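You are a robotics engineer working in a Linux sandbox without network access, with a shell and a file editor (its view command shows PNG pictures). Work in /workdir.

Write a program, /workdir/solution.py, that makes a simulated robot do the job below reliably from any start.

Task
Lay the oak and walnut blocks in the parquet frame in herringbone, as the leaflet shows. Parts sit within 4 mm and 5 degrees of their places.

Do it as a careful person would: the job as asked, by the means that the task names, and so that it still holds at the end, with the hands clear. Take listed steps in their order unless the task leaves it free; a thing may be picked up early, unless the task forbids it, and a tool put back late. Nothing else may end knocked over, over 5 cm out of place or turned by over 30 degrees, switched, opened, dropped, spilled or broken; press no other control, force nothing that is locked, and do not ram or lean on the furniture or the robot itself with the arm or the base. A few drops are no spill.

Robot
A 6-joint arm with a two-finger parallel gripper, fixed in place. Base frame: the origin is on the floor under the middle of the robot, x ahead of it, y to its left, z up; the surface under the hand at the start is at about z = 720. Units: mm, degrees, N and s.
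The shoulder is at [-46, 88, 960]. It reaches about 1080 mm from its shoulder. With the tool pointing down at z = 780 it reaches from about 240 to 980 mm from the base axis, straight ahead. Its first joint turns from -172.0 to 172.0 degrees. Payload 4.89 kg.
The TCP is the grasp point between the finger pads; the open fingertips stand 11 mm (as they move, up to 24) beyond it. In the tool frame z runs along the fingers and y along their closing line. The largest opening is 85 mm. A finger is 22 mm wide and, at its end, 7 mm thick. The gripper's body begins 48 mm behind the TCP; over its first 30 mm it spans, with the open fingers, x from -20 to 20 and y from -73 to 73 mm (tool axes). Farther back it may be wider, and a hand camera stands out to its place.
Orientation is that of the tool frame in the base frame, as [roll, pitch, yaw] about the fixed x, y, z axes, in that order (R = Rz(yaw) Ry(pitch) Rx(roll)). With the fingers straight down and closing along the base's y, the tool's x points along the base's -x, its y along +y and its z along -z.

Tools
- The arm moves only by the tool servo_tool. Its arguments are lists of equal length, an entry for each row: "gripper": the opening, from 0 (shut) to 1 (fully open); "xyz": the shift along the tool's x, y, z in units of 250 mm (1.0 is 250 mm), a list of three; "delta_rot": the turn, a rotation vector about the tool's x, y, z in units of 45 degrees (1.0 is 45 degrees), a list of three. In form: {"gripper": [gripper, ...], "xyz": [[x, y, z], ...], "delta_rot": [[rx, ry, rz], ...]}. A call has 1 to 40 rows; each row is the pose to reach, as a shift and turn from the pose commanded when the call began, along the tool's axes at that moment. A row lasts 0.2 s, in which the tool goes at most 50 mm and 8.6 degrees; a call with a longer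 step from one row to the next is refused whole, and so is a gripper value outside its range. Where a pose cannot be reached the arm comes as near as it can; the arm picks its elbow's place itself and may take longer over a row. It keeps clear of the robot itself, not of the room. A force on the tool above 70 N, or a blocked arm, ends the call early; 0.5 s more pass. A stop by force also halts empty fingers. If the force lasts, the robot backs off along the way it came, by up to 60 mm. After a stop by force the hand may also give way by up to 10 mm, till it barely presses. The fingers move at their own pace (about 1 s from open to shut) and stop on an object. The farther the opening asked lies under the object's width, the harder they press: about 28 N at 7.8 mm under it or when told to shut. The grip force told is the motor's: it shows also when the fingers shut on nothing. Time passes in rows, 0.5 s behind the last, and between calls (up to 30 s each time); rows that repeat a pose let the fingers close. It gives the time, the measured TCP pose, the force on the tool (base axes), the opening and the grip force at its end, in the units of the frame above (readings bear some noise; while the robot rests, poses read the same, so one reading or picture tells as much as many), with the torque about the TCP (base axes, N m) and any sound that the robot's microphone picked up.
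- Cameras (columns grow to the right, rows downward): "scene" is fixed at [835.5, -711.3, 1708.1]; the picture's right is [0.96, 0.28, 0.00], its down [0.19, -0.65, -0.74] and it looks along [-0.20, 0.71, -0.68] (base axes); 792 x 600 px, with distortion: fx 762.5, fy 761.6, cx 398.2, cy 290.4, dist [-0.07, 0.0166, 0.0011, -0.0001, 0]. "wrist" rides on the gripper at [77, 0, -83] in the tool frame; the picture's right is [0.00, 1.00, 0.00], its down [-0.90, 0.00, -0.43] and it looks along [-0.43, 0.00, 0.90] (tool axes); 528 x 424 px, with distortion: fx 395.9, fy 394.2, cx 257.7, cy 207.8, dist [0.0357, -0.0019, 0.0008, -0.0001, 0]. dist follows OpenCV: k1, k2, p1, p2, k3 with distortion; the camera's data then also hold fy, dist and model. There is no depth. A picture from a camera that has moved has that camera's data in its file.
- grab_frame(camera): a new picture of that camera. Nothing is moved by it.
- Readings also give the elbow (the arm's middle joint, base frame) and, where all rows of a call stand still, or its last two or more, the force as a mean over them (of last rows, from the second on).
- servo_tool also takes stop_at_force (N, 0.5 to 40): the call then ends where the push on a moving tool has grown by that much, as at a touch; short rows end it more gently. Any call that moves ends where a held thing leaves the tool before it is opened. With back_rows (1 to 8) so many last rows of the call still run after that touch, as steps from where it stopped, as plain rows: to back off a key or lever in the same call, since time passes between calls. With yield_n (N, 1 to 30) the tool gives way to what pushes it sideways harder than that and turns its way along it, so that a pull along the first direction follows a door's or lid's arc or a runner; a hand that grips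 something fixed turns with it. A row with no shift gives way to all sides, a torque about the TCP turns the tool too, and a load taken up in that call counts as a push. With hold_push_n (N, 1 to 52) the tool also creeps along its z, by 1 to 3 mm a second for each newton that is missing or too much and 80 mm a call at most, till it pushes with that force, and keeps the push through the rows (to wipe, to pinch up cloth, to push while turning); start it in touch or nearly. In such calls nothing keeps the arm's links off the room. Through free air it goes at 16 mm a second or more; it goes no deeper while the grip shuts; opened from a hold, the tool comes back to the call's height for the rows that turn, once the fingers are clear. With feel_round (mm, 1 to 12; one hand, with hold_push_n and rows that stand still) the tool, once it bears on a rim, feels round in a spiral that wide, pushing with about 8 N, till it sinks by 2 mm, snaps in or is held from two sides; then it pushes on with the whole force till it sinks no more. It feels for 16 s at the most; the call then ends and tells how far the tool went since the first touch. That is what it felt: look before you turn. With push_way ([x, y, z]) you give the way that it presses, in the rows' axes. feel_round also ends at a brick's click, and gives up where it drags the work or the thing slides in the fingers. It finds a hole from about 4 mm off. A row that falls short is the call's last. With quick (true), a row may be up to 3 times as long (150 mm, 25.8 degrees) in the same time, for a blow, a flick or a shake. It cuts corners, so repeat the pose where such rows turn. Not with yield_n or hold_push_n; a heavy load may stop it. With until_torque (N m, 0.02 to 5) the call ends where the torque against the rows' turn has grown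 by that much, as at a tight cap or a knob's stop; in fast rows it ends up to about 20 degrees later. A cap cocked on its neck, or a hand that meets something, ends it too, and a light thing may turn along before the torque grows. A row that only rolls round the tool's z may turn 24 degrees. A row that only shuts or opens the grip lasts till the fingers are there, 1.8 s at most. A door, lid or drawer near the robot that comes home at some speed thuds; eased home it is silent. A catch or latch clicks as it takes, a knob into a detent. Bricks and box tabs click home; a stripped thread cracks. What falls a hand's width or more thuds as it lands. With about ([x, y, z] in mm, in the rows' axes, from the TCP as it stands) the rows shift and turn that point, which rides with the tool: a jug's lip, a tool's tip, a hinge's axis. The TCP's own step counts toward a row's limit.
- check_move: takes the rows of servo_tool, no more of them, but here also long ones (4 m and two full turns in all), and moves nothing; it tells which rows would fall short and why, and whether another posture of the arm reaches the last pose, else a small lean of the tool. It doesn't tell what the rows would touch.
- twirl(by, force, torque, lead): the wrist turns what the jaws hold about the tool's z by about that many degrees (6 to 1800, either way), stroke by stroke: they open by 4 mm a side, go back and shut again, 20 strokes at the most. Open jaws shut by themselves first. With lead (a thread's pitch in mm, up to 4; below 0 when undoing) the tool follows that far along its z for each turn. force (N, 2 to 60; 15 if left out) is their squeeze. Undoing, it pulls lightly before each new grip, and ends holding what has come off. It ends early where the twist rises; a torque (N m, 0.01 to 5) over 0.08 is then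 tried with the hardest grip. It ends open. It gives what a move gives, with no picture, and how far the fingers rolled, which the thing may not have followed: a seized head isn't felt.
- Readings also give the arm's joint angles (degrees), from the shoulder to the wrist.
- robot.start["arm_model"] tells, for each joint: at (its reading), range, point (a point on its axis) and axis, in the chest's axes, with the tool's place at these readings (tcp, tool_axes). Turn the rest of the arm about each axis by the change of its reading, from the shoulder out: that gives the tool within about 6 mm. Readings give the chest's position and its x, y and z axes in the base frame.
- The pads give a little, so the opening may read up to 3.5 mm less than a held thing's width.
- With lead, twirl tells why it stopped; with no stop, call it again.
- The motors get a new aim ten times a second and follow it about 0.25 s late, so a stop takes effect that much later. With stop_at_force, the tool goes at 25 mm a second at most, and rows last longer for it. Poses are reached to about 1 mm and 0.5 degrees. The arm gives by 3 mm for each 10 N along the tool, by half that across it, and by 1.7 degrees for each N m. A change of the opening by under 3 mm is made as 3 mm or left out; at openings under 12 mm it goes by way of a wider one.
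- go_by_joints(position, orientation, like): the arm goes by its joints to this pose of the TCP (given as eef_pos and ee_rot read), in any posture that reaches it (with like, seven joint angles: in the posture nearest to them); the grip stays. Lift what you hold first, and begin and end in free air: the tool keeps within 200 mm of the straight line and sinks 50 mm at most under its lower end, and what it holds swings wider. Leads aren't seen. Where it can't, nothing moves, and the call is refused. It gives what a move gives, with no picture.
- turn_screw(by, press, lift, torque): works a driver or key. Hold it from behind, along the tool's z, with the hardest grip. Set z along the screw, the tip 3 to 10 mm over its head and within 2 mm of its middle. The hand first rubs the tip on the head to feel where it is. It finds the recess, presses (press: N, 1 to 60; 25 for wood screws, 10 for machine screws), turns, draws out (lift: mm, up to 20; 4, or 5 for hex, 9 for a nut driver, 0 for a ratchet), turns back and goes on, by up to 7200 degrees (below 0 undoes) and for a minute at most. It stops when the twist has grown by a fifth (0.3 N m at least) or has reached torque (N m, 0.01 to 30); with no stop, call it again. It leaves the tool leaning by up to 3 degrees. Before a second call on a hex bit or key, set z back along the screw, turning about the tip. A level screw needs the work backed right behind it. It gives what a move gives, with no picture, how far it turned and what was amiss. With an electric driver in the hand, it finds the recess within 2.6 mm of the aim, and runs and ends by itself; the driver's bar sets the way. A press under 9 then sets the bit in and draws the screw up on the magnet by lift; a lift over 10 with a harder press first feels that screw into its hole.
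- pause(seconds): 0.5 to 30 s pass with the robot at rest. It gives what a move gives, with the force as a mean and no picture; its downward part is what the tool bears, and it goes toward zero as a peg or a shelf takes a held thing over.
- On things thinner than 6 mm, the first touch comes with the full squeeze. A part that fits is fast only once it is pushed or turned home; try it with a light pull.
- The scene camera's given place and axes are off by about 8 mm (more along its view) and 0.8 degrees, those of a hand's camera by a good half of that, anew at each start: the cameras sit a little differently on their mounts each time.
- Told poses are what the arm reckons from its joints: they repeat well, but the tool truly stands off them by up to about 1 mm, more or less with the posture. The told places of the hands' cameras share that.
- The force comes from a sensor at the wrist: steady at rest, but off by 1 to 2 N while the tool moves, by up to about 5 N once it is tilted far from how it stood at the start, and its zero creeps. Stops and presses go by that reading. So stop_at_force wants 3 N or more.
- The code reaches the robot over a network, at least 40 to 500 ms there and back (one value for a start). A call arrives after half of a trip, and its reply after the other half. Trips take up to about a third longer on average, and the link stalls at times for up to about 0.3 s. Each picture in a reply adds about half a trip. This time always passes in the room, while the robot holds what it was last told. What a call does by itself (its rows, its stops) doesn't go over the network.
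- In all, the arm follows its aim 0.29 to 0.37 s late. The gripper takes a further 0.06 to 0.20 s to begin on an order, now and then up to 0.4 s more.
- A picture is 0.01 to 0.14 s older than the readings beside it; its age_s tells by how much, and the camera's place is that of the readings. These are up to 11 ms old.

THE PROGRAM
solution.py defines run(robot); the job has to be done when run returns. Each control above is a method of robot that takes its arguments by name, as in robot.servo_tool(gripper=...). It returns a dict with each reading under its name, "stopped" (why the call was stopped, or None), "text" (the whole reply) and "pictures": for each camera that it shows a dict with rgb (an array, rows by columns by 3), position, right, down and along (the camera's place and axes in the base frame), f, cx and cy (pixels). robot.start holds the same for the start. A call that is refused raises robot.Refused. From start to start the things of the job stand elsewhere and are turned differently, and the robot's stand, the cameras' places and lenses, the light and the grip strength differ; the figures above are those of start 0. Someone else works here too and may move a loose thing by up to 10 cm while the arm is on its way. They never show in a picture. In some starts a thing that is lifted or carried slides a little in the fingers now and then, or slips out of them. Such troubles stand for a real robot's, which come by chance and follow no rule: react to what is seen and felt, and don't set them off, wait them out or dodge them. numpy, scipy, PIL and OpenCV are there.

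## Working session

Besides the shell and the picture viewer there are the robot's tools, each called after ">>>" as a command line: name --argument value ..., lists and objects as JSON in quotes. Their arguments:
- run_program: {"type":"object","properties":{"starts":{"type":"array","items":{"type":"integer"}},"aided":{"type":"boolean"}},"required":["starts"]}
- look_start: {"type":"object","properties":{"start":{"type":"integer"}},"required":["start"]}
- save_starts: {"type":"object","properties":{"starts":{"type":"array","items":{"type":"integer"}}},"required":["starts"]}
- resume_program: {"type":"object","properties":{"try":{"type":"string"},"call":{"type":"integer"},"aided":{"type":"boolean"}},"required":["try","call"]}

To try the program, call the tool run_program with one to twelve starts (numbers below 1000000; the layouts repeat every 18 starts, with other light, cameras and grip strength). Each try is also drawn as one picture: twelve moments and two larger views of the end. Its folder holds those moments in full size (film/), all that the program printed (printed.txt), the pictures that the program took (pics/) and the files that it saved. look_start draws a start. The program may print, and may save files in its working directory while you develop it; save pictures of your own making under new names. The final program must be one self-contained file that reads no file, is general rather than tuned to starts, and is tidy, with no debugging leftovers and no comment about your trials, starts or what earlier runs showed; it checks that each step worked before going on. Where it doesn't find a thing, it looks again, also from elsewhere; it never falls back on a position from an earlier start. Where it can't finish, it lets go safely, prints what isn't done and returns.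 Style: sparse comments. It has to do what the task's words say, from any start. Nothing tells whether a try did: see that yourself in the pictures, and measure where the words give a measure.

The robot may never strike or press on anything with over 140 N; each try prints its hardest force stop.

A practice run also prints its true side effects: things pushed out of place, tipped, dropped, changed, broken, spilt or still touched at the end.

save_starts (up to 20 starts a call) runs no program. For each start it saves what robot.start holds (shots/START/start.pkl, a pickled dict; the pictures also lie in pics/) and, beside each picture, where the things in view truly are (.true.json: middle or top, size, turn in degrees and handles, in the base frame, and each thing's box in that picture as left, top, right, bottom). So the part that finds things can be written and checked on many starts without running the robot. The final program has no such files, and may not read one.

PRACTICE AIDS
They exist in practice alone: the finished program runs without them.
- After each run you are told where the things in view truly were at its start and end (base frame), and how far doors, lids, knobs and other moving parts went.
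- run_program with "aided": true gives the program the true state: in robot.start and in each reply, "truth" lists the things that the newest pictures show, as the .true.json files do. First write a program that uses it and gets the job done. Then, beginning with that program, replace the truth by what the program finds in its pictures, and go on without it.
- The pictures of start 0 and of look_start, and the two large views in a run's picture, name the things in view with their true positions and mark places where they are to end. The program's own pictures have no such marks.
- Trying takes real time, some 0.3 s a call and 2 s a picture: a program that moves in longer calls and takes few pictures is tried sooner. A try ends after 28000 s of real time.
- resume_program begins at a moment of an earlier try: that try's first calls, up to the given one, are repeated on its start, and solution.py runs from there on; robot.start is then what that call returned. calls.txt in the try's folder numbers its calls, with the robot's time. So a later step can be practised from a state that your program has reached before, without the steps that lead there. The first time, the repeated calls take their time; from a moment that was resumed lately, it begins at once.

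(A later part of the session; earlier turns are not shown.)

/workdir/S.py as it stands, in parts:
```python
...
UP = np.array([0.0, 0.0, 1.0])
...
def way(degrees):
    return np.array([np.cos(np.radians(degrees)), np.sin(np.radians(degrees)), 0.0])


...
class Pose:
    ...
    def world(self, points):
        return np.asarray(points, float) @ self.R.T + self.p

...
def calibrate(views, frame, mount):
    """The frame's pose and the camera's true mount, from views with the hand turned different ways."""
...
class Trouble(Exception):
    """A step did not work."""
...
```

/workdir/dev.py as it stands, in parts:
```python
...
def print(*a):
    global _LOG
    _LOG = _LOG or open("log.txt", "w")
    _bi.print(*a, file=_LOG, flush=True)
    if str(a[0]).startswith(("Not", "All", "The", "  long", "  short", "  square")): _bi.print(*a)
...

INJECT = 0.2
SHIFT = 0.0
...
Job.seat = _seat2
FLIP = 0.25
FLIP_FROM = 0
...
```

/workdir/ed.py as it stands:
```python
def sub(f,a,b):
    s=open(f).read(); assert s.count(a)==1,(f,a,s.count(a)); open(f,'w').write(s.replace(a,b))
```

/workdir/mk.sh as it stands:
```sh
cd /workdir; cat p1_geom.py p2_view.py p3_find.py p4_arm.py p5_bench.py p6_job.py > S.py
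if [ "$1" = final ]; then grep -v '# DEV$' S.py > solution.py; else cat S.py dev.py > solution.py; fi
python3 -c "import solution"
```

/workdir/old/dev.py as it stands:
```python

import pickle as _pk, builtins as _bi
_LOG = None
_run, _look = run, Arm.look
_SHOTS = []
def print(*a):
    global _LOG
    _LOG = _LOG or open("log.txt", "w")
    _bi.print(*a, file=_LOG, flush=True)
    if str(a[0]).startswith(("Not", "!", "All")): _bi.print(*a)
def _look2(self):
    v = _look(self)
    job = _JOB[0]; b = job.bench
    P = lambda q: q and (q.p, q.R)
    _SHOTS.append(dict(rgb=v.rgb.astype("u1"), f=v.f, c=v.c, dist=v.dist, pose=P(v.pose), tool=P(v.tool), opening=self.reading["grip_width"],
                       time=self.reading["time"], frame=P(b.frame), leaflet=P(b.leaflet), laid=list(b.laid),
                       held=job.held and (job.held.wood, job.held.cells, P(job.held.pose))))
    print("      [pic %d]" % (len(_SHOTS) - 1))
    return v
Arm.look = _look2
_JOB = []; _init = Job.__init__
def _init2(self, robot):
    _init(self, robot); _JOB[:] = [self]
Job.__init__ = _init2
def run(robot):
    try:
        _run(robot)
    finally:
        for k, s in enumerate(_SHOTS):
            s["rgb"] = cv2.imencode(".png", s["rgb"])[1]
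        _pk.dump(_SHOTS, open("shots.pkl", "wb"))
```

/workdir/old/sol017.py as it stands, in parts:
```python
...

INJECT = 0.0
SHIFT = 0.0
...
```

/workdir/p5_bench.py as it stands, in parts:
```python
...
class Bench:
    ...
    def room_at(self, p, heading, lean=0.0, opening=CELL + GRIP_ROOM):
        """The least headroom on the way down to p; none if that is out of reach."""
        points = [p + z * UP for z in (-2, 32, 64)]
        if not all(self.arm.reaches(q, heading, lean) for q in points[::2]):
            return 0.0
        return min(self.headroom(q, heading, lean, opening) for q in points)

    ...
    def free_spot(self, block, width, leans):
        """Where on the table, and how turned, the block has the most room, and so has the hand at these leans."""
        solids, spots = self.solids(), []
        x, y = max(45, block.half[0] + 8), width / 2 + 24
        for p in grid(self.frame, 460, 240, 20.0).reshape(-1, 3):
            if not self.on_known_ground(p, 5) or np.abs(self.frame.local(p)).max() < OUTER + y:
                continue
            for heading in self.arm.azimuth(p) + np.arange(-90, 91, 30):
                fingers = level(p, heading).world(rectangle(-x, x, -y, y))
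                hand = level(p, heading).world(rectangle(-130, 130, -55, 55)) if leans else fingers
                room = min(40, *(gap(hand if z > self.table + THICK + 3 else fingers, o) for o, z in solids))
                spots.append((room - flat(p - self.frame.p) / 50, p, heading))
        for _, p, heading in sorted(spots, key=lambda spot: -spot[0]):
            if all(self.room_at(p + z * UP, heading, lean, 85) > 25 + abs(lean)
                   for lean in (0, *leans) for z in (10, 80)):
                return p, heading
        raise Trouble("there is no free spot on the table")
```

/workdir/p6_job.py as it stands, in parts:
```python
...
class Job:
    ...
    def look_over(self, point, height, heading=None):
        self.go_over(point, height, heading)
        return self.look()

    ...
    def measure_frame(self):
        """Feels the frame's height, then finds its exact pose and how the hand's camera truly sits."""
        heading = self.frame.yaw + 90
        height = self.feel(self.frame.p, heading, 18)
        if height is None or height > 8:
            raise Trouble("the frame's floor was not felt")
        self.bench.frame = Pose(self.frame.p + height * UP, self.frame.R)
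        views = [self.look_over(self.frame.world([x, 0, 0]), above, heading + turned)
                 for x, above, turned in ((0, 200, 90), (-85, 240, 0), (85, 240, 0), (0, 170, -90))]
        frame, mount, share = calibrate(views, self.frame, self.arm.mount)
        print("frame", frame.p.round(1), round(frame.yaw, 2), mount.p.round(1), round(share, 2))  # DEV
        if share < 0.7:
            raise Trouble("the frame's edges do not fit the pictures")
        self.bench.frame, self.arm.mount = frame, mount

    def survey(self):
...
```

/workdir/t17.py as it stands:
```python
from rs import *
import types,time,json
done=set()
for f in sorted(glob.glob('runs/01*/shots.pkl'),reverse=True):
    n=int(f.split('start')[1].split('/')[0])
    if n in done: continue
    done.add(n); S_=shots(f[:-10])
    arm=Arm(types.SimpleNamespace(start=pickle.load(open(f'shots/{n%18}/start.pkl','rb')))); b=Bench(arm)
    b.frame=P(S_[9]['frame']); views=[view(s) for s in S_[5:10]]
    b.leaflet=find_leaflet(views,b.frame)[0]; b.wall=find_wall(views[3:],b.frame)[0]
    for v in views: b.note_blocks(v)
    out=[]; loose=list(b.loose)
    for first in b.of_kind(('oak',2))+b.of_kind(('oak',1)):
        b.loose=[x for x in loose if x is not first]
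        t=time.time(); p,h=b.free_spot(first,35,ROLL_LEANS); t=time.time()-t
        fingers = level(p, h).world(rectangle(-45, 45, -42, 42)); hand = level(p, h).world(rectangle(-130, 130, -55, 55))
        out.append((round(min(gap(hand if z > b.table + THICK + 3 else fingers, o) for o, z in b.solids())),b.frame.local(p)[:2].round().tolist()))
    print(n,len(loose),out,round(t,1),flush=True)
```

```bash
cd /workdir && grep -h -B7 -A5 "! miss True" runs/020_start1[03]*/log.txt | cut -c1-150; grep -h -A1 "underside" runs/020_start1[03]*/log.txt | grep -v '^--' | paste - - | awk '{print $2, $NF}' | sort -n | tr '\n' ';'; python3 - <<'E'
from ed import sub
sub('p6_job.py','''        views = [self.look_over(self.frame.world([x, 0, 0]), above, heading + turned)
                 for x, above, turned in ((0, 200, 90), (-85, 240, 0), (85, 240, 0), (0, 170, -90))]
        frame, mount, share = calibrate(views, self.frame, self.arm.mount)
        print("frame", frame.p.round(1), round(frame.yaw, 2), mount.p.round(1), round(share, 2))  # DEV
        if share < 0.7:
            raise Trouble("the frame's edges do not fit the pictures")
        self.bench.frame, self.arm.mount = frame, mount
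''','''        for enough in (0.85, 0.7):
            views = [self.look_over(self.frame.world([x, 0, 0]), above, heading + turned)
                     for x, above, turned in ((0, 200, 90), (-85, 240, 0), (85, 240, 0), (0, 170, -90))]
            frame, mount, share = calibrate(views, self.frame, self.arm.mount)
            print("frame", frame.p.round(1), round(frame.yaw, 2), mount.p.round(1), round(share, 2))  # DEV
            if share > enough:
                self.bench.frame, self.arm.mount = frame, mount
                return
        raise Trouble("the frame's edges do not fit the pictures")
''')
E
```

```text
  held  [-0.   0.2  0.2] [-0.  -0.1  0. ] 0.83 0.83
  underside -0.47 []
  side False 0
  put down [727. 177. 740.] 0
  quarter False 34.7 [-0.35  0.04  0.74]
   set True 1.3 90 [ 0.  -0.1  2.8]
  quarter False 34.7 [ 0.28 -0.28 -0.11]
! miss True 2.7 13
   set True 0.1 3 [-0.5  0.2  1.9]
! miss True 7.0 9
! trouble the arm fell short
('oak', 3, 2, 3) 1162.6
      [pic 138]
  frame [0.  0.5] -0.01 0.85
      [pic 139]
-0.76 1;-0.74 1;-0.71 0;-0.7 0;-0.68 0;-0.66 0;-0.65 0;-0.64 1;-0.63 0;-0.63 0;-0.62 0;-0.62 0;-0.62 0;-0.61 0;-0.61 0;-0.61 0;-0.6 0;-0.59 0;-0.59 0;-0.58 0;-0.58 0;-0.58 0;-0.57 0;-0.56 0;-0.56 0;-0.55 0;-0.54 0;-0.54 0;-0.54 0;-0.54 0;-0.54 0;-0.53 0;-0.53 0;-0.52 0;-0.49 0;-0.49 0;-0.48 0;-0.47 0;-0.47 0;-0.46 0;-0.46 [];-0.44 0;-0.44 0;-0.44 0;-0.44 0;-0.43 0;-0.43 0;-0.43 0;-0.37 0;-0.35 0;-0.34 0;-0.33 0;-0.28 0;-0.28 0;-0.22 0;0.33 179;0.39 179;0.41 180;0.43 180;0.44 180;0.45 180;0.46 180;0.48 180;0.55 180;0.55 180;0.57 179;0.66 180;0.67 180;0.68 180;
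```

```bash
cd /workdir && python3 - <<'E'
from ed import sub
sub('p5_bench.py','''            if all(self.room_at(p + z * UP, heading, lean, 85) > 25 + abs(lean)
                   for lean in (0, *leans) for z in (10, 80)):
''','''            if all(self.room_at(p - lean * way(heading) + z * UP, heading, lean, 85) > 25 + 0.7 * abs(lean)
                   for lean in (0, *leans) for z in (10, 70)):
''')
sub('dev.py','FLIP = 0.25','FLIP = 0.0')
sub('dev.py','INJECT = 0.2','INJECT = 0.0')
E
bash mk.sh; python3 t17.py | cut -c1-150
```

```text
112 16 [(38, [-320.0, -40.0]), (12, [-340.0, -120.0]), (12, [-340.0, -120.0]), (12, [-340.0, -120.0])] 1.7
11 16 [(25, [-340.0, -100.0]), (-1, [-180.0, -120.0]), (22, [-260.0, -120.0]), (-1, [-180.0, -120.0])] 1.7
104 16 [(29, [-340.0, -100.0]), (-2, [-320.0, -120.0]), (0, [-200.0, -160.0]), (-2, [-320.0, -120.0])] 2.5
7 16 [(46, [-300.0, -80.0]), (0, [-260.0, -100.0]), (0, [-260.0, -100.0]), (0, [-260.0, -100.0])] 3.0
3 16 [(17, [320.0, -20.0]), (17, [-300.0, -40.0]), (17, [320.0, -20.0]), (17, [320.0, -20.0])] 2.2
0 16 [(51, [-300.0, 0.0]), (36, [-300.0, -20.0]), (49, [-320.0, -0.0]), (36, [-300.0, -20.0])] 2.2
17 16 [(8, [-320.0, -40.0]), (8, [-320.0, -40.0]), (8, [-320.0, -40.0]), (8, [-320.0, -40.0])] 2.0
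15 16 [(9, [320.0, -120.0]), (15, [-200.0, -100.0]), (9, [320.0, -120.0]), (9, [320.0, -120.0])] 2.0
14 16 [(29, [-340.0, -100.0]), (-2, [-320.0, -120.0]), (-1, [-200.0, -160.0]), (-2, [-320.0, -120.0])] 2.3
13 16 [(14, [-300.0, -60.0]), (-2, [-280.0, -60.0]), (-2, [-280.0, -60.0]), (3, [-300.0, 0.0])] 1.6
16 16 [(6, [-320.0, -60.0]), (8, [-200.0, -140.0]), (6, [-320.0, -60.0]), (29, [-340.0, -60.0])] 2.0
8 16 [(35, [-320.0, -40.0]), (25, [-200.0, -100.0]), (25, [-200.0, -100.0]), (28, [-220.0, -40.0])] 1.7
2 16 [(10, [-360.0, -140.0]), (40, [-260.0, -140.0]), (10, [-360.0, -140.0]), (10, [-360.0, -140.0])] 2.2
12 16 [(15, [-260.0, -80.0]), (15, [-260.0, -80.0]), (15, [-260.0, -80.0]), (15, [-260.0, -80.0])] 1.5
1 16 [(24, [260.0, -120.0]), (36, [-320.0, -120.0]), (24, [260.0, -120.0]), (24, [260.0, -120.0])] 1.9
9 16 [(22, [360.0, -60.0]), (35, [-360.0, -20.0]), (32, [-320.0, -140.0]), (22, [360.0, -60.0])] 1.9
10 16 [(18, [200.0, -120.0]), (18, [200.0, -120.0]), (27, [-300.0, -140.0]), (18, [200.0, -120.0])] 1.5
```

>>> run_program --starts '[114,144,145,146,147,148,149,151]' --aided true

```text
start 114: the program ran to its end; ended at 1160 s after 611 calls; force stops 0; side effects: none; picture: runs/021_start114/film.png
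truly, at the start (base frame, mm): short oak block middle [266.0, 560.0, 730.0], turned 128.0 degrees; square oak block middle [353.0, 532.0, 730.0], turned 152.0 degrees; long walnut block middle [663.0, 66.0, 730.0], turned 19.0 degrees; long walnut block middle [722.0, 145.0, 730.0], turned -51.0 degrees; long walnut block middle [792.0, 228.0, 730.0], turned 79.0 degrees; short walnut block middle [779.0, -58.0, 730.0], turned 172.0 degrees; square walnut block middle [906.0, 162.0, 730.0], turned 68.0 degrees; square oak block middle [609.0, 572.0, 730.0], turned 33.0 degrees; short oak block middle [596.0, 681.0, 730.0], turned 138.0 degrees; long oak block middle [393.0, 612.0, 730.0], turned -57.0 degrees; long oak block middle [428.0, 444.0, 730.0], turned -39.0 degrees; long oak block middle [519.0, 523.0, 730.0], turned -57.0 degrees; long oak block middle [382.0, 373.0, 730.0], turned -58.0 degrees; square walnut block middle [853.0, 289.0, 730.0], turned -135.0 degrees; short walnut block middle [844.0, 3.0, 730.0], turned -67.0 degrees; long walnut block middle [761.0, 384.0, 730.0], turned 131.0 degrees
truly, at the end (base frame, mm): short oak block middle [686.0, 307.0, 750.0], turned -45.0 degrees; square oak block middle [723.0, 320.0, 750.0], turned 135.0 degrees; long walnut block middle [624.0, 221.0, 750.0], turned 45.0 degrees; long walnut block middle [526.0, 369.0, 750.0], turned 45.0 degrees; long walnut block middle [624.0, 369.0, 750.0], turned 45.0 degrees; short walnut block middle [587.0, 233.0, 750.0], turned -135.0 degrees; square walnut block middle [550.0, 246.0, 750.0], turned 45.0 degrees; square oak block middle [575.0, 418.0, 750.0], turned -45.0 degrees; short oak block middle [612.0, 430.0, 750.0], turned 135.0 degrees; long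 oak block middle [501.0, 295.0, 750.0], turned 135.0 degrees; long oak block middle [649.0, 295.0, 750.0], turned -45.0 degrees; long oak block middle [599.0, 295.0, 750.0], turned 135.0 degrees; long oak block middle [550.0, 295.0, 750.0], turned 135.0 degrees; square walnut block middle [698.0, 344.0, 750.0], turned -135.0 degrees; short walnut block middle [661.0, 357.0, 750.0], turned 45.0 degrees; long walnut block middle [575.0, 369.0, 750.0], turned -135.0 degrees
All 16 blocks are laid.
time 1159.8 creep [-0.9  0.9] -0.15
worst xy, z, yaw, tilt [2.7 0.  0.2 0. ]

start 144: the program ran to its end; ended at 910 s after 429 calls; force stops 0; side effects: none; picture: runs/021_start144/film.png
truly, at the start (base frame, mm): short oak block middle [433.0, 412.0, 730.0], turned 143.0 degrees; square oak block middle [320.0, 630.0, 730.0], turned -88.0 degrees; long walnut block middle [747.0, 106.0, 730.0], turned -48.0 degrees; long walnut block middle [830.0, -1.0, 730.0], turned 49.0 degrees; long walnut block middle [762.0, 185.0, 730.0], turned -60.0 degrees; short walnut block middle [710.0, 18.0, 730.0], turned -52.0 degrees; square walnut block middle [981.0, 264.0, 730.0], turned 141.0 degrees; square oak block middle [617.0, 561.0, 730.0], turned 83.0 degrees; short oak block middle [504.0, 621.0, 730.0], turned -116.0 degrees; long oak block middle [261.0, 489.0, 730.0], turned -58.0 degrees; long oak block middle [519.0, 733.0, 730.0], turned -50.0 degrees; long oak block middle [711.0, 437.0, 730.0], turned 129.0 degrees; long oak block middle [529.0, 492.0, 730.0], turned -153.0 degrees; square walnut block middle [828.0, 351.0, 730.0], turned -51.0 degrees; short walnut block middle [928.0, 146.0, 730.0], turned -48.0 degrees; long walnut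 block middle [821.0, 259.0, 730.0], turned -40.0 degrees
truly, at the end (base frame, mm): short oak block middle [611.0, 430.0, 750.0], turned 135.0 degrees; square oak block middle [724.0, 318.0, 750.0], turned 135.0 degrees; long walnut block middle [525.0, 369.0, 750.0], turned 45.0 degrees; long walnut block middle [624.0, 220.0, 750.0], turned 45.0 degrees; long walnut block middle [574.0, 369.0, 750.0], turned 45.0 degrees; short walnut block middle [661.0, 356.0, 750.0], turned 45.0 degrees; square walnut block middle [550.0, 245.0, 750.0], turned 45.0 degrees; square oak block middle [575.0, 418.0, 750.0], turned 135.0 degrees; short oak block middle [685.0, 307.0, 750.0], turned 135.0 degrees; long oak block middle [550.0, 294.0, 750.0], turned 135.0 degrees; long oak block middle [501.0, 294.0, 750.0], turned 135.0 degrees; long oak block middle [649.0, 295.0, 750.0], turned 135.0 degrees; long oak block middle [599.0, 295.0, 750.0], turned 135.0 degrees; square walnut block middle [698.0, 344.0, 750.0], turned -135.0 degrees; short walnut block middle [587.0, 233.0, 750.0], turned 45.0 degrees; long walnut block middle [624.0, 368.0, 750.0], turned 45.0 degrees
All 16 blocks are laid.
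time 910.0 creep [-0.6  0.1] -0.06
worst xy, z, yaw, tilt [1.8 0.  0.  0. ]

start 145: the program ran to its end; ended at 852 s after 461 calls; force stops 0; side effects: none; picture: runs/021_start145/film.png
truly, at the start (base frame, mm): short oak block middle [258.0, 692.0, 730.0], turned -63.0 degrees; square oak block middle [399.0, 635.0, 730.0], turned 45.0 degrees; long walnut block middle [701.0, 258.0, 730.0], turned 46.0 degrees; long walnut block middle [805.0, 216.0, 730.0], turned 143.0 degrees; long walnut block middle [850.0, 358.0, 730.0], turned -50.0 degrees; short walnut block middle [928.0, 272.0, 730.0], turned -74.0 degrees; square walnut block middle [912.0, 438.0, 730.0], turned 86.0 degrees; square oak block middle [403.0, 718.0, 730.0], turned 32.0 degrees; short oak block middle [318.0, 550.0, 730.0], turned 166.0 degrees; long oak block middle [433.0, 526.0, 730.0], turned 55.0 degrees; long oak block middle [621.0, 680.0, 730.0], turned -23.0 degrees; long oak block middle [503.0, 844.0, 730.0], turned -155.0 degrees; long oak block middle [486.0, 670.0, 730.0], turned 84.0 degrees; square walnut block middle [597.0, 226.0, 730.0], turned 40.0 degrees; short walnut block middle [887.0, 148.0, 730.0], turned -40.0 degrees; long walnut block middle [836.0, 65.0, 730.0], turned 160.0 degrees
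truly, at the end (base frame, mm): short oak block middle [722.0, 416.0, 750.0], turned 136.0 degrees; square oak block middle [610.0, 525.0, 750.0], turned -44.0 degrees; long walnut block middle [610.0, 476.0, 750.0], turned 46.0 degrees; long walnut block middle [561.0, 476.0, 750.0], turned -134.0 degrees; long walnut block middle [660.0, 476.0, 750.0], turned 46.0 degrees; short walnut block middle [697.0, 465.0, 750.0], turned 46.0 degrees; square walnut block middle [586.0, 351.0, 750.0], turned 46.0 degrees; square oak block middle [759.0, 428.0, 750.0], turned -44.0 degrees; short oak block middle [647.0, 538.0, 750.0], turned 136.0 degrees; long oak block middle [685.0, 403.0, 750.0], turned -44.0 degrees; long oak block middle [636.0, 402.0, 750.0], turned -44.0 degrees; long oak block middle [537.0, 401.0, 750.0], turned 136.0 degrees; long oak block middle [586.0, 402.0, 750.0], turned -44.0 degrees; square walnut block middle [734.0, 453.0, 750.0], turned 46.0 degrees; short walnut block middle [624.0, 341.0, 750.0], turned 46.0 degrees; long walnut block middle [661.0, 328.0, 750.0], turned -134.0 degrees
All 16 blocks are laid.
time 851.5 creep [-1.4  2.5] 0.56
worst xy, z, yaw, tilt [1.9 0.  0.5 0. ]

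start 146: the program ran to its end; ended at 1081 s after 585 calls; force stops 0; side effects: none; picture: runs/021_start146/film.png
truly, at the start (base frame, mm): short oak block middle [212.0, 647.0, 730.0], turned -42.0 degrees; square oak block middle [629.0, 814.0, 730.0], turned 12.0 degrees; long walnut block middle [709.0, 209.0, 730.0], turned -34.0 degrees; long walnut block middle [859.0, 167.0, 730.0], turned -79.0 degrees; long walnut block middle [726.0, 95.0, 730.0], turned -47.0 degrees; short walnut block middle [819.0, 35.0, 730.0], turned 100.0 degrees; square walnut block middle [612.0, 207.0, 730.0], turned -25.0 degrees; square oak block middle [653.0, 637.0, 730.0], turned -50.0 degrees; short oak block middle [345.0, 529.0, 730.0], turned -141.0 degrees; long oak block middle [431.0, 443.0, 730.0], turned 49.0 degrees; long oak block middle [499.0, 579.0, 730.0], turned -40.0 degrees; long oak block middle [338.0, 751.0, 730.0], turned -158.0 degrees; long oak block middle [546.0, 665.0, 730.0], turned -29.0 degrees; square walnut block middle [850.0, 463.0, 730.0], turned -153.0 degrees; short walnut block middle [953.0, 223.0, 730.0], turned 146.0 degrees; long walnut block middle [897.0, 332.0, 730.0], turned -101.0 degrees
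truly, at the end (base frame, mm): short oak block middle [721.0, 413.0, 750.0], turned 135.0 degrees; square oak block middle [758.0, 425.0, 750.0], turned -45.0 degrees; long walnut block middle [609.0, 475.0, 750.0], turned 45.0 degrees; long walnut block middle [659.0, 327.0, 750.0], turned 45.0 degrees; long walnut block middle [560.0, 475.0, 750.0], turned 45.0 degrees; short walnut block middle [622.0, 339.0, 750.0], turned -135.0 degrees; square walnut block middle [733.0, 450.0, 750.0], turned -135.0 degrees; square oak block middle [609.0, 524.0, 750.0], turned -45.0 degrees; short oak block middle [646.0, 536.0, 750.0], turned 135.0 degrees; long oak block middle [684.0, 401.0, 750.0], turned -45.0 degrees; long oak block middle [634.0, 401.0, 750.0], turned -45.0 degrees; long oak block middle [536.0, 400.0, 750.0], turned 135.0 degrees; long oak block middle [585.0, 400.0, 750.0], turned -45.0 degrees; square walnut block middle [585.0, 351.0, 750.0], turned -135.0 degrees; short walnut block middle [696.0, 463.0, 750.0], turned -135.0 degrees; long walnut block middle [659.0, 475.0, 750.0], turned -135.0 degrees
All 16 blocks are laid.
time 1080.7 creep [-1.2 -0. ] 0.12
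worst xy, z, yaw, tilt [1.3 0.  0.2 0. ]

start 147: the program ran to its end; ended at 1310 s after 666 calls; force stops 0; side effects: none; picture: runs/021_start147/film.png
truly, at the start (base frame, mm): short oak block middle [244.0, 563.0, 730.0], turned 34.0 degrees; square oak block middle [215.0, 686.0, 730.0], turned -39.0 degrees; long walnut block middle [594.0, 155.0, 730.0], turned -56.0 degrees; long walnut block middle [921.0, 245.0, 730.0], turned 156.0 degrees; long walnut block middle [686.0, 228.0, 730.0], turned -40.0 degrees; short walnut block middle [669.0, 23.0, 730.0], turned 62.0 degrees; square walnut block middle [834.0, 391.0, 730.0], turned -85.0 degrees; square oak block middle [293.0, 669.0, 730.0], turned -145.0 degrees; short oak block middle [185.0, 609.0, 730.0], turned -141.0 degrees; long oak block middle [276.0, 420.0, 730.0], turned -38.0 degrees; long oak block middle [361.0, 503.0, 730.0], turned -74.0 degrees; long oak block middle [411.0, 685.0, 730.0], turned -67.0 degrees; long oak block middle [396.0, 578.0, 730.0], turned -47.0 degrees; square walnut block middle [782.0, 46.0, 730.0], turned 87.0 degrees; short walnut block middle [835.0, 157.0, 730.0], turned 41.0 degrees; long walnut block middle [766.0, 297.0, 730.0], turned -152.0 degrees
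truly, at the end (base frame, mm): short oak block middle [506.0, 465.0, 750.0], turned -45.0 degrees; square oak block middle [618.0, 353.0, 750.0], turned -45.0 degrees; long walnut block middle [469.0, 404.0, 750.0], turned 45.0 degrees; long walnut block middle [518.0, 256.0, 750.0], turned 45.0 degrees; long walnut block middle [518.0, 404.0, 750.0], turned -135.0 degrees; short walnut block middle [555.0, 391.0, 750.0], turned 45.0 degrees; square walnut block middle [592.0, 379.0, 750.0], turned -135.0 degrees; square oak block middle [469.0, 453.0, 750.0], turned 135.0 degrees; short oak block middle [580.0, 342.0, 750.0], turned 135.0 degrees; long oak block middle [493.0, 330.0, 750.0], turned -45.0 degrees; long oak block middle [543.0, 330.0, 750.0], turned 135.0 degrees; long oak block middle [395.0, 329.0, 750.0], turned 135.0 degrees; long oak block middle [444.0, 329.0, 750.0], turned 135.0 degrees; square walnut block middle [443.0, 279.0, 750.0], turned 45.0 degrees; short walnut block middle [481.0, 268.0, 750.0], turned 45.0 degrees; long walnut block middle [419.0, 404.0, 750.0], turned -135.0 degrees
All 16 blocks are laid.
time 1309.4 creep [-0.5  0.2] 0.1
worst xy, z, yaw, tilt [2.4 0.  0.1 0. ]

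start 148: the program ran to its end; ended at 756 s after 414 calls; force stops 0; side effects: none; picture: runs/021_start148/film.png
truly, at the start (base frame, mm): short oak block middle [257.0, 546.0, 730.0], turned 80.0 degrees; square oak block middle [444.0, 571.0, 730.0], turned -31.0 degrees; long walnut block middle [576.0, 100.0, 730.0], turned -51.0 degrees; long walnut block middle [610.0, 167.0, 730.0], turned -45.0 degrees; long walnut block middle [736.0, 327.0, 730.0], turned 47.0 degrees; short walnut block middle [731.0, 163.0, 730.0], turned -103.0 degrees; square walnut block middle [824.0, 132.0, 730.0], turned -170.0 degrees; square oak block middle [331.0, 488.0, 730.0], turned -136.0 degrees; short oak block middle [227.0, 721.0, 730.0], turned 22.0 degrees; long oak block middle [283.0, 414.0, 730.0], turned -14.0 degrees; long oak block middle [87.0, 585.0, 730.0], turned -32.0 degrees; long oak block middle [390.0, 523.0, 730.0], turned -38.0 degrees; long oak block middle [311.0, 623.0, 730.0], turned 147.0 degrees; square walnut block middle [612.0, 8.0, 730.0], turned 32.0 degrees; short walnut block middle [714.0, -8.0, 730.0], turned 68.0 degrees; long walnut block middle [806.0, 287.0, 730.0], turned 31.0 degrees
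truly, at the end (base frame, mm): short oak block middle [506.0, 465.0, 750.0], turned -45.0 degrees; square oak block middle [617.0, 355.0, 750.0], turned -45.0 degrees; long walnut block middle [518.0, 404.0, 750.0], turned 45.0 degrees; long walnut block middle [419.0, 404.0, 750.0], turned 45.0 degrees; long walnut block middle [469.0, 404.0, 750.0], turned 45.0 degrees; short walnut block middle [555.0, 392.0, 750.0], turned -135.0 degrees; square walnut block middle [444.0, 280.0, 750.0], turned -135.0 degrees; square oak block middle [469.0, 453.0, 750.0], turned 135.0 degrees; short oak block middle [581.0, 342.0, 750.0], turned -45.0 degrees; long oak block middle [493.0, 330.0, 750.0], turned -45.0 degrees; long oak block middle [395.0, 329.0, 750.0], turned 135.0 degrees; long oak block middle [543.0, 330.0, 750.0], turned -45.0 degrees; long oak block middle [444.0, 330.0, 750.0], turned -45.0 degrees; square walnut block middle [592.0, 379.0, 750.0], turned 45.0 degrees; short walnut block middle [481.0, 268.0, 750.0], turned 45.0 degrees; long walnut block middle [518.0, 256.0, 750.0], turned 45.0 degrees
All 16 blocks are laid.
time 755.9 creep [-0.4  0.5] 0.08
worst xy, z, yaw, tilt [1.3 0.  0.1 0. ]

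start 149: the program ran to its end; ended at 1020 s after 514 calls; force stops 0; side effects: none; picture: runs/021_start149/film.png
truly, at the start (base frame, mm): short oak block middle [342.0, 329.0, 730.0], turned 149.0 degrees; square oak block middle [211.0, 491.0, 730.0], turned -102.0 degrees; long walnut block middle [750.0, 38.0, 730.0], turned 12.0 degrees; long walnut block middle [923.0, 187.0, 730.0], turned -149.0 degrees; long walnut block middle [624.0, 69.0, 730.0], turned 73.0 degrees; short walnut block middle [674.0, -59.0, 730.0], turned 112.0 degrees; square walnut block middle [811.0, 109.0, 730.0], turned 52.0 degrees; square oak block middle [316.0, 639.0, 730.0], turned -161.0 degrees; short oak block middle [279.0, 557.0, 730.0], turned 80.0 degrees; long oak block middle [502.0, 510.0, 730.0], turned -34.0 degrees; long oak block middle [253.0, 421.0, 730.0], turned -144.0 degrees; long oak block middle [383.0, 455.0, 730.0], turned -53.0 degrees; long oak block middle [444.0, 684.0, 730.0], turned -18.0 degrees; square walnut block middle [873.0, 11.0, 730.0], turned 130.0 degrees; short walnut block middle [826.0, -61.0, 730.0], turned 59.0 degrees; long walnut block middle [810.0, 214.0, 730.0], turned -47.0 degrees
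truly, at the end (base frame, mm): short oak block middle [577.0, 394.0, 750.0], turned 135.0 degrees; square oak block middle [540.0, 382.0, 750.0], turned 135.0 degrees; long walnut block middle [491.0, 333.0, 750.0], turned 45.0 degrees; long walnut block middle [590.0, 183.0, 750.0], turned -135.0 degrees; long walnut block middle [540.0, 333.0, 750.0], turned 45.0 degrees; short walnut block middle [626.0, 320.0, 750.0], turned -135.0 degrees; square walnut block middle [663.0, 308.0, 750.0], turned 45.0 degrees; square oak block middle [687.0, 283.0, 750.0], turned 135.0 degrees; short oak block middle [651.0, 271.0, 750.0], turned -45.0 degrees; long oak block middle [614.0, 258.0, 750.0], turned -45.0 degrees; long oak block middle [515.0, 259.0, 750.0], turned 135.0 degrees; long oak block middle [564.0, 259.0, 750.0], turned 135.0 degrees; long oak block middle [466.0, 259.0, 750.0], turned -45.0 degrees; square walnut block middle [514.0, 208.0, 750.0], turned -135.0 degrees; short walnut block middle [552.0, 197.0, 750.0], turned 45.0 degrees; long walnut block middle [589.0, 332.0, 750.0], turned 45.0 degrees
All 16 blocks are laid.
time 1020.2 creep [-0.   0.4] -0.08
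worst xy, z, yaw, tilt [1.2 0.  0.  0. ]

start 151: the program ran to its end; ended at 878 s after 482 calls; force stops 0; side effects: none; picture: runs/021_start151/film.png
truly, at the start (base frame, mm): short oak block middle [244.0, 628.0, 730.0], turned 27.0 degrees; square oak block middle [635.0, 596.0, 730.0], turned -87.0 degrees; long walnut block middle [591.0, 166.0, 730.0], turned 140.0 degrees; long walnut block middle [670.0, 266.0, 730.0], turned -46.0 degrees; long walnut block middle [795.0, 433.0, 730.0], turned 113.0 degrees; short walnut block middle [739.0, 101.0, 730.0], turned -167.0 degrees; square walnut block middle [938.0, 395.0, 730.0], turned -160.0 degrees; short oak block middle [529.0, 868.0, 730.0], turned 169.0 degrees; long oak block middle [271.0, 772.0, 730.0], turned -167.0 degrees; long oak block middle [345.0, 541.0, 730.0], turned 32.0 degrees; long oak block middle [381.0, 650.0, 730.0], turned -52.0 degrees; long oak block middle [433.0, 698.0, 730.0], turned -38.0 degrees; square walnut block middle [579.0, 265.0, 730.0], turned -26.0 degrees; short walnut block middle [802.0, 218.0, 730.0], turned -7.0 degrees; long walnut block middle [755.0, 348.0, 730.0], turned -23.0 degrees; parquet frame middle [525.0, 454.0, 736.0], turned -45.0 degrees
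truly, at the end (base frame, mm): short oak block middle [542.0, 571.0, 750.0], turned -45.0 degrees; square oak block middle [505.0, 559.0, 750.0], turned -45.0 degrees; long walnut block middle [554.0, 362.0, 750.0], turned -135.0 degrees; long walnut block middle [504.0, 510.0, 750.0], turned 45.0 degrees; long walnut block middle [455.0, 510.0, 750.0], turned -135.0 degrees; short walnut block middle [517.0, 374.0, 750.0], turned -135.0 degrees; square walnut block middle [480.0, 386.0, 750.0], turned -135.0 degrees; square oak block middle [652.0, 461.0, 750.0], turned -45.0 degrees; short oak block middle [615.0, 448.0, 750.0], turned 135.0 degrees; long oak block middle [431.0, 436.0, 750.0], turned 135.0 degrees; long oak block middle [579.0, 436.0, 750.0], turned -45.0 degrees; long oak block middle [529.0, 436.0, 750.0], turned 135.0 degrees; long oak block middle [480.0, 436.0, 750.0], turned 135.0 degrees; square walnut block middle [628.0, 485.0, 750.0], turned 45.0 degrees; short walnut block middle [591.0, 498.0, 750.0], turned 45.0 degrees; long walnut block middle [554.0, 510.0, 750.0], turned 45.0 degrees
All 16 blocks are laid.
time 877.5 creep [-0.2  0.7] -0.04
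worst xy, z, yaw, tilt [1.7 0.  0.2 0. ]
```

```bash
cd /workdir; for r in runs/021_*; do echo "$r: $(grep -E '^! |underside|drag|quarter' $r/log.txt | cut -c1-34 | sed 's/ \+/ /g; s/ block.*//; s/quarter False/q/' | tr '\n' '|')"; done; grep -E "^\(|snug|  frame|hover|  at" runs/021_start145/log.txt | sed 's/ \+/ /g' | awk '/^\(/{if($0!~p)printf "\n%s%s%s%s",$1,$2,$3,$4; p=$2" "$3; next}{printf " |%s",$0}' | sed 's/True/T/g; s/False/F/g' | cut -c1-330
```

```text
runs/021_start114: ! dropped square oak| drag True [ 0.1 0.3 -0.2] [-16.| underside 0.46 []| q 34.8 [-1.91 -0.38 | q 34.8 [-1.59 -0.25 | underside -0.42 [np.float64(0.46|! dropped long oak| underside -0.54 []|! dropped long oak| underside -0.54 []| underside -0.48 []|! dropped square walnut| underside -0.4 []|
runs/021_start144:  drag True [-0.2 -0.2 -0.1] [-49.| drag True [-0.2 0.2 -0.2] [-13.|
runs/021_start145:  drag True [0.1 0.2 0.2] [ 2. 7.| drag True [1. 0.1 0. ] [-23. -1| drag True [0.2 0.3 0.2] [-44. -2| drag True [-0.3 0.1 0.1] [-13.|! miss False 3.1 5|
runs/021_start146: ! dropped long walnut| underside 0.52 []|! dropped long walnut| drag False [ 0.1 0.3 -5.8] [ 6| drag True [ 0.1 0.3 -0.4] [ 6.| underside -0.47 [np.float64(0.52| underside -0.65 []| underside -0.67 []|! dropped short walnut| underside -0.67 []|! dropped square walnut| drag True [ 0.5 0.3 -0.2] [-1. | drag True [ 1. 0.7 -0.1] [-61.| drag True [-0.2 0.4 0. ] [-26.| drag True [0.1 0.2 0. ] [-11. 1| underside -0.61 []| underside -0.48 []| underside -0.62 []|
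runs/021_start147: ! dropped long walnut| underside -0.73 []|! dropped long walnut| drag True [ 0.4 0.5 -0.7] [-15.| underside 0.66 []| q 34.7 [1.3 0.92 2.| q 34.7 [1.43 0.58 3.| underside -0.75 [np.float64(0.65| underside -0.63 []|! dropped long oak| underside -0.6 []| underside -0.61 []|! dropped long walnut| underside 0.51 []| q 34.7 [1.85 0.86 2.| q 34.7 [1.26 1.07 2.| underside -0.71 [np.float64(0.50|
runs/021_start148: 
runs/021_start149: ! dropped short walnut| drag True [ 0.1 -0.3 -0.2] [26. | underside 0.5 []| q 34.7 [-1.07 0.6 | q 34.7 [-1.29 0.45 | underside -0.45 [np.float64(0.49| underside -0.45 []|
runs/021_start151:  drag True [ 0.3 -0. -0.2] [-38.| drag True [ 0.5 0.9 -0.3] [-63.|! miss False 3.2 17| drag True [ 0.2 -0.5 0. ] [-15.|! dropped short walnut|! dropped short walnut| underside -0.64 []|
 | hover [-0.4 0.1] 0.03 0.97 | snug T 0.15 -0.2 [ 1.3 0.1 -0.4] | snug T 0.15 -0.3 [ 0.8 -0.2 -0.4] | at [ 0.1 -0.2 7.2] | frame [ 0.2 -0.1] 0.0 0.84
('oak',0,1,1) | hover [-0.5 0.6] 0.02 1.0 | snug T 0.15 -0.7 [ 0.8 -0.4 -0.1] | snug T 0.15 -1.0 [ 0.6 -1.3 -0.8] | at [ 0.4 -0.6 8.7] | frame [ 0.5 -0.2] 0.04 0.84
('walnut',1,1,3) | hover [-0.2 -0.9] 0.03 0.88 | snug T 0.15 0.6 [ 1.4 -0. -0.8] | snug T 0.15 0.7 [ 0.5 -0.9 -0.9] | at [-0.7 0.8 6.7] | frame [0. 0.9] -0.11 0.84
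('walnut',2,0,3) | hover [ 0.1 -0.4] 0.18 1.0 | snug T 0.15 0.6 [ 1.3 -0.1 -0.7] | snug T 0.15 0.9 [ 0.3 -0.6 -0.8] | at [-0.6 0.6 7.2] | frame [0.1 0.8] -0.05 0.84
('walnut',0,2,3) | hover [-0.6 0. ] -0.03 0.9 | snug T 0.15 0.0 [ 0.8 -0.6 -0.4] | snug T 0.15 0.6 [-0.4 -1.1 -0.7] | at [0.3 0.5 7.6] | frame [ 0.3 -0.1] -0.06 0.83
('walnut',3,0,2) | hover [-0.6 0.2] -0.13 0.88 | snug T 0.15 0.8 [ 0. -0.7 -0.2] | snug T 0.15 -0.3 [ 0. -1.1 -0.6] | at [-1. -0.1 7.4] | frame [-0.2 -0.2] 0.27 0.79
('walnut',4,0,1) | hover [-0.2 -0.2] -0.14 0.95 | snug T 0.15 0.9 [ 1.3 -0.3 0. ] | snug T 0.15 1.7 [ 0. -0.6 -0.5] | at [-1.2 1.8 7.2] | frame [-0.1 1.3] 0.42 0.82 | frame [ 0.1 -0.2] 0.02 0.77 | frame [0. 0.2] 0.0 0.77
('oak',5,0,1) | hover [-0.4 0. ] -0.04 0.87 | snug T 0.15 0.8 [ 1.3 -0.4 -0.3] | snug T 0.15 -0.0 [ 1. -0.1 -0.4] | at [-1.4 0.2 9.6] | frame [0.4 0.5] 0.2 0.77
('oak',4,1,2) | hover [-0.6 0. ] 0.02 0.93 | snug T 0.15 0.6 [ 1.4 -0.2 -0.3] | snug T 0.15 -0.5 [ 1. -1. -0.5] | at [-0.5 -0. 8.9] | frame [ 0.5 -0.3] -0.02 0.77
('oak',3,2,3) | hover [-0.5 0.7] -0.05 0.94 | snug T 0.15 -0.1 [ 1.3 -0.4 -0.2] | snug T 0.15 -0.3 [ 0.4 -1.4 -0.4] | at [-0.2 -0.1 7.7] | frame [ 0.8 -0.4] 0.06 0.8
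('oak',2,3,3) | hover [0.5 0.1] -0.21 1.0 | snug T 0.15 0.8 [ 1.3 -0.1 0. ] | snug T 0.15 -0.3 [ 0.8 -1.1 -0.5] | at [-0.9 -0.2 7.5] | frame [-0.3 0. ] 0.17 0.8
('oak',1,4,3) | hover [ 0.4 -0.4] -0.25 1.0 | snug T 0.15 0.4 [ 1.5 -0.4 -0.3] | snug T 0.15 0.9 [ 0.3 -0.7 -0.3] | at [-0.5 0.5 7.9] | frame [-0.6 0.5] 0.34 0.81
('oak',0,5,3) | frame [-0.1 -0.3] -0.09 0.79 | hover [-0.5 -0.3] -0.03 1.0 | snug T 0.15 1.1 [ 0.1 -1.2 -0.6] | snug T 0.15 -0.2 [ 1.4 -0.3 -0.3] | at [0.7 1. 8.8] | frame [0.5 0.3] 0.13 0.76
('walnut',3,5,1) | frame [-0.1 -0. ] -0.09 0.75 | frame [ 0.2 -0.2] -0.01 0.76 | hover [ 0.4 -0. ] -0.16 0.92 | snug T 0.15 0.9 [ 0.7 -1.4 0. ] | snug T 0.15 -0.2 [ 1.6 -0.2 0.1] | at [0.1 0.8 8.5] | frame [-0.2 0.4] 0.18 0.75
('walnut',4,4,2) | hover [-0.3 -0.2] -0.12 0.91 | snug T 0.15 0.7 [ 0.3 -0.9 -0.2] | snug T 0.15 0.1 [ 1.5 -1. 0. ] | at [-0.3 0.6 8.4] | frame [-0.1 0.2] 0.14 0.73
('walnut',5,3,3) | hover [ 0. -0.2] -0.12 0.97 | snug T 0.15 0.9 [ 2. -0.2 -0.3] | snug T 0.15 1.9 [ 0.8 -0.6 0. ] | at [-0.9 1.5 8.6] | frame [0.1 0.4] 0.02 0.84
```

```bash
cd /workdir && cat mk.sh && wc -l p*.py dev.py
```

```text
cd /workdir; cat p1_geom.py p2_view.py p3_find.py p4_arm.py p5_bench.py p6_job.py > S.py
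if [ "$1" = final ]; then grep -v '# DEV$' S.py > solution.py; else cat S.py dev.py > solution.py; fi
python3 -c "import solution"
  145 p1_geom.py
  118 p2_view.py
  413 p3_find.py
  139 p4_arm.py
  266 p5_bench.py
  592 p6_job.py
  128 dev.py
 1801 total
```

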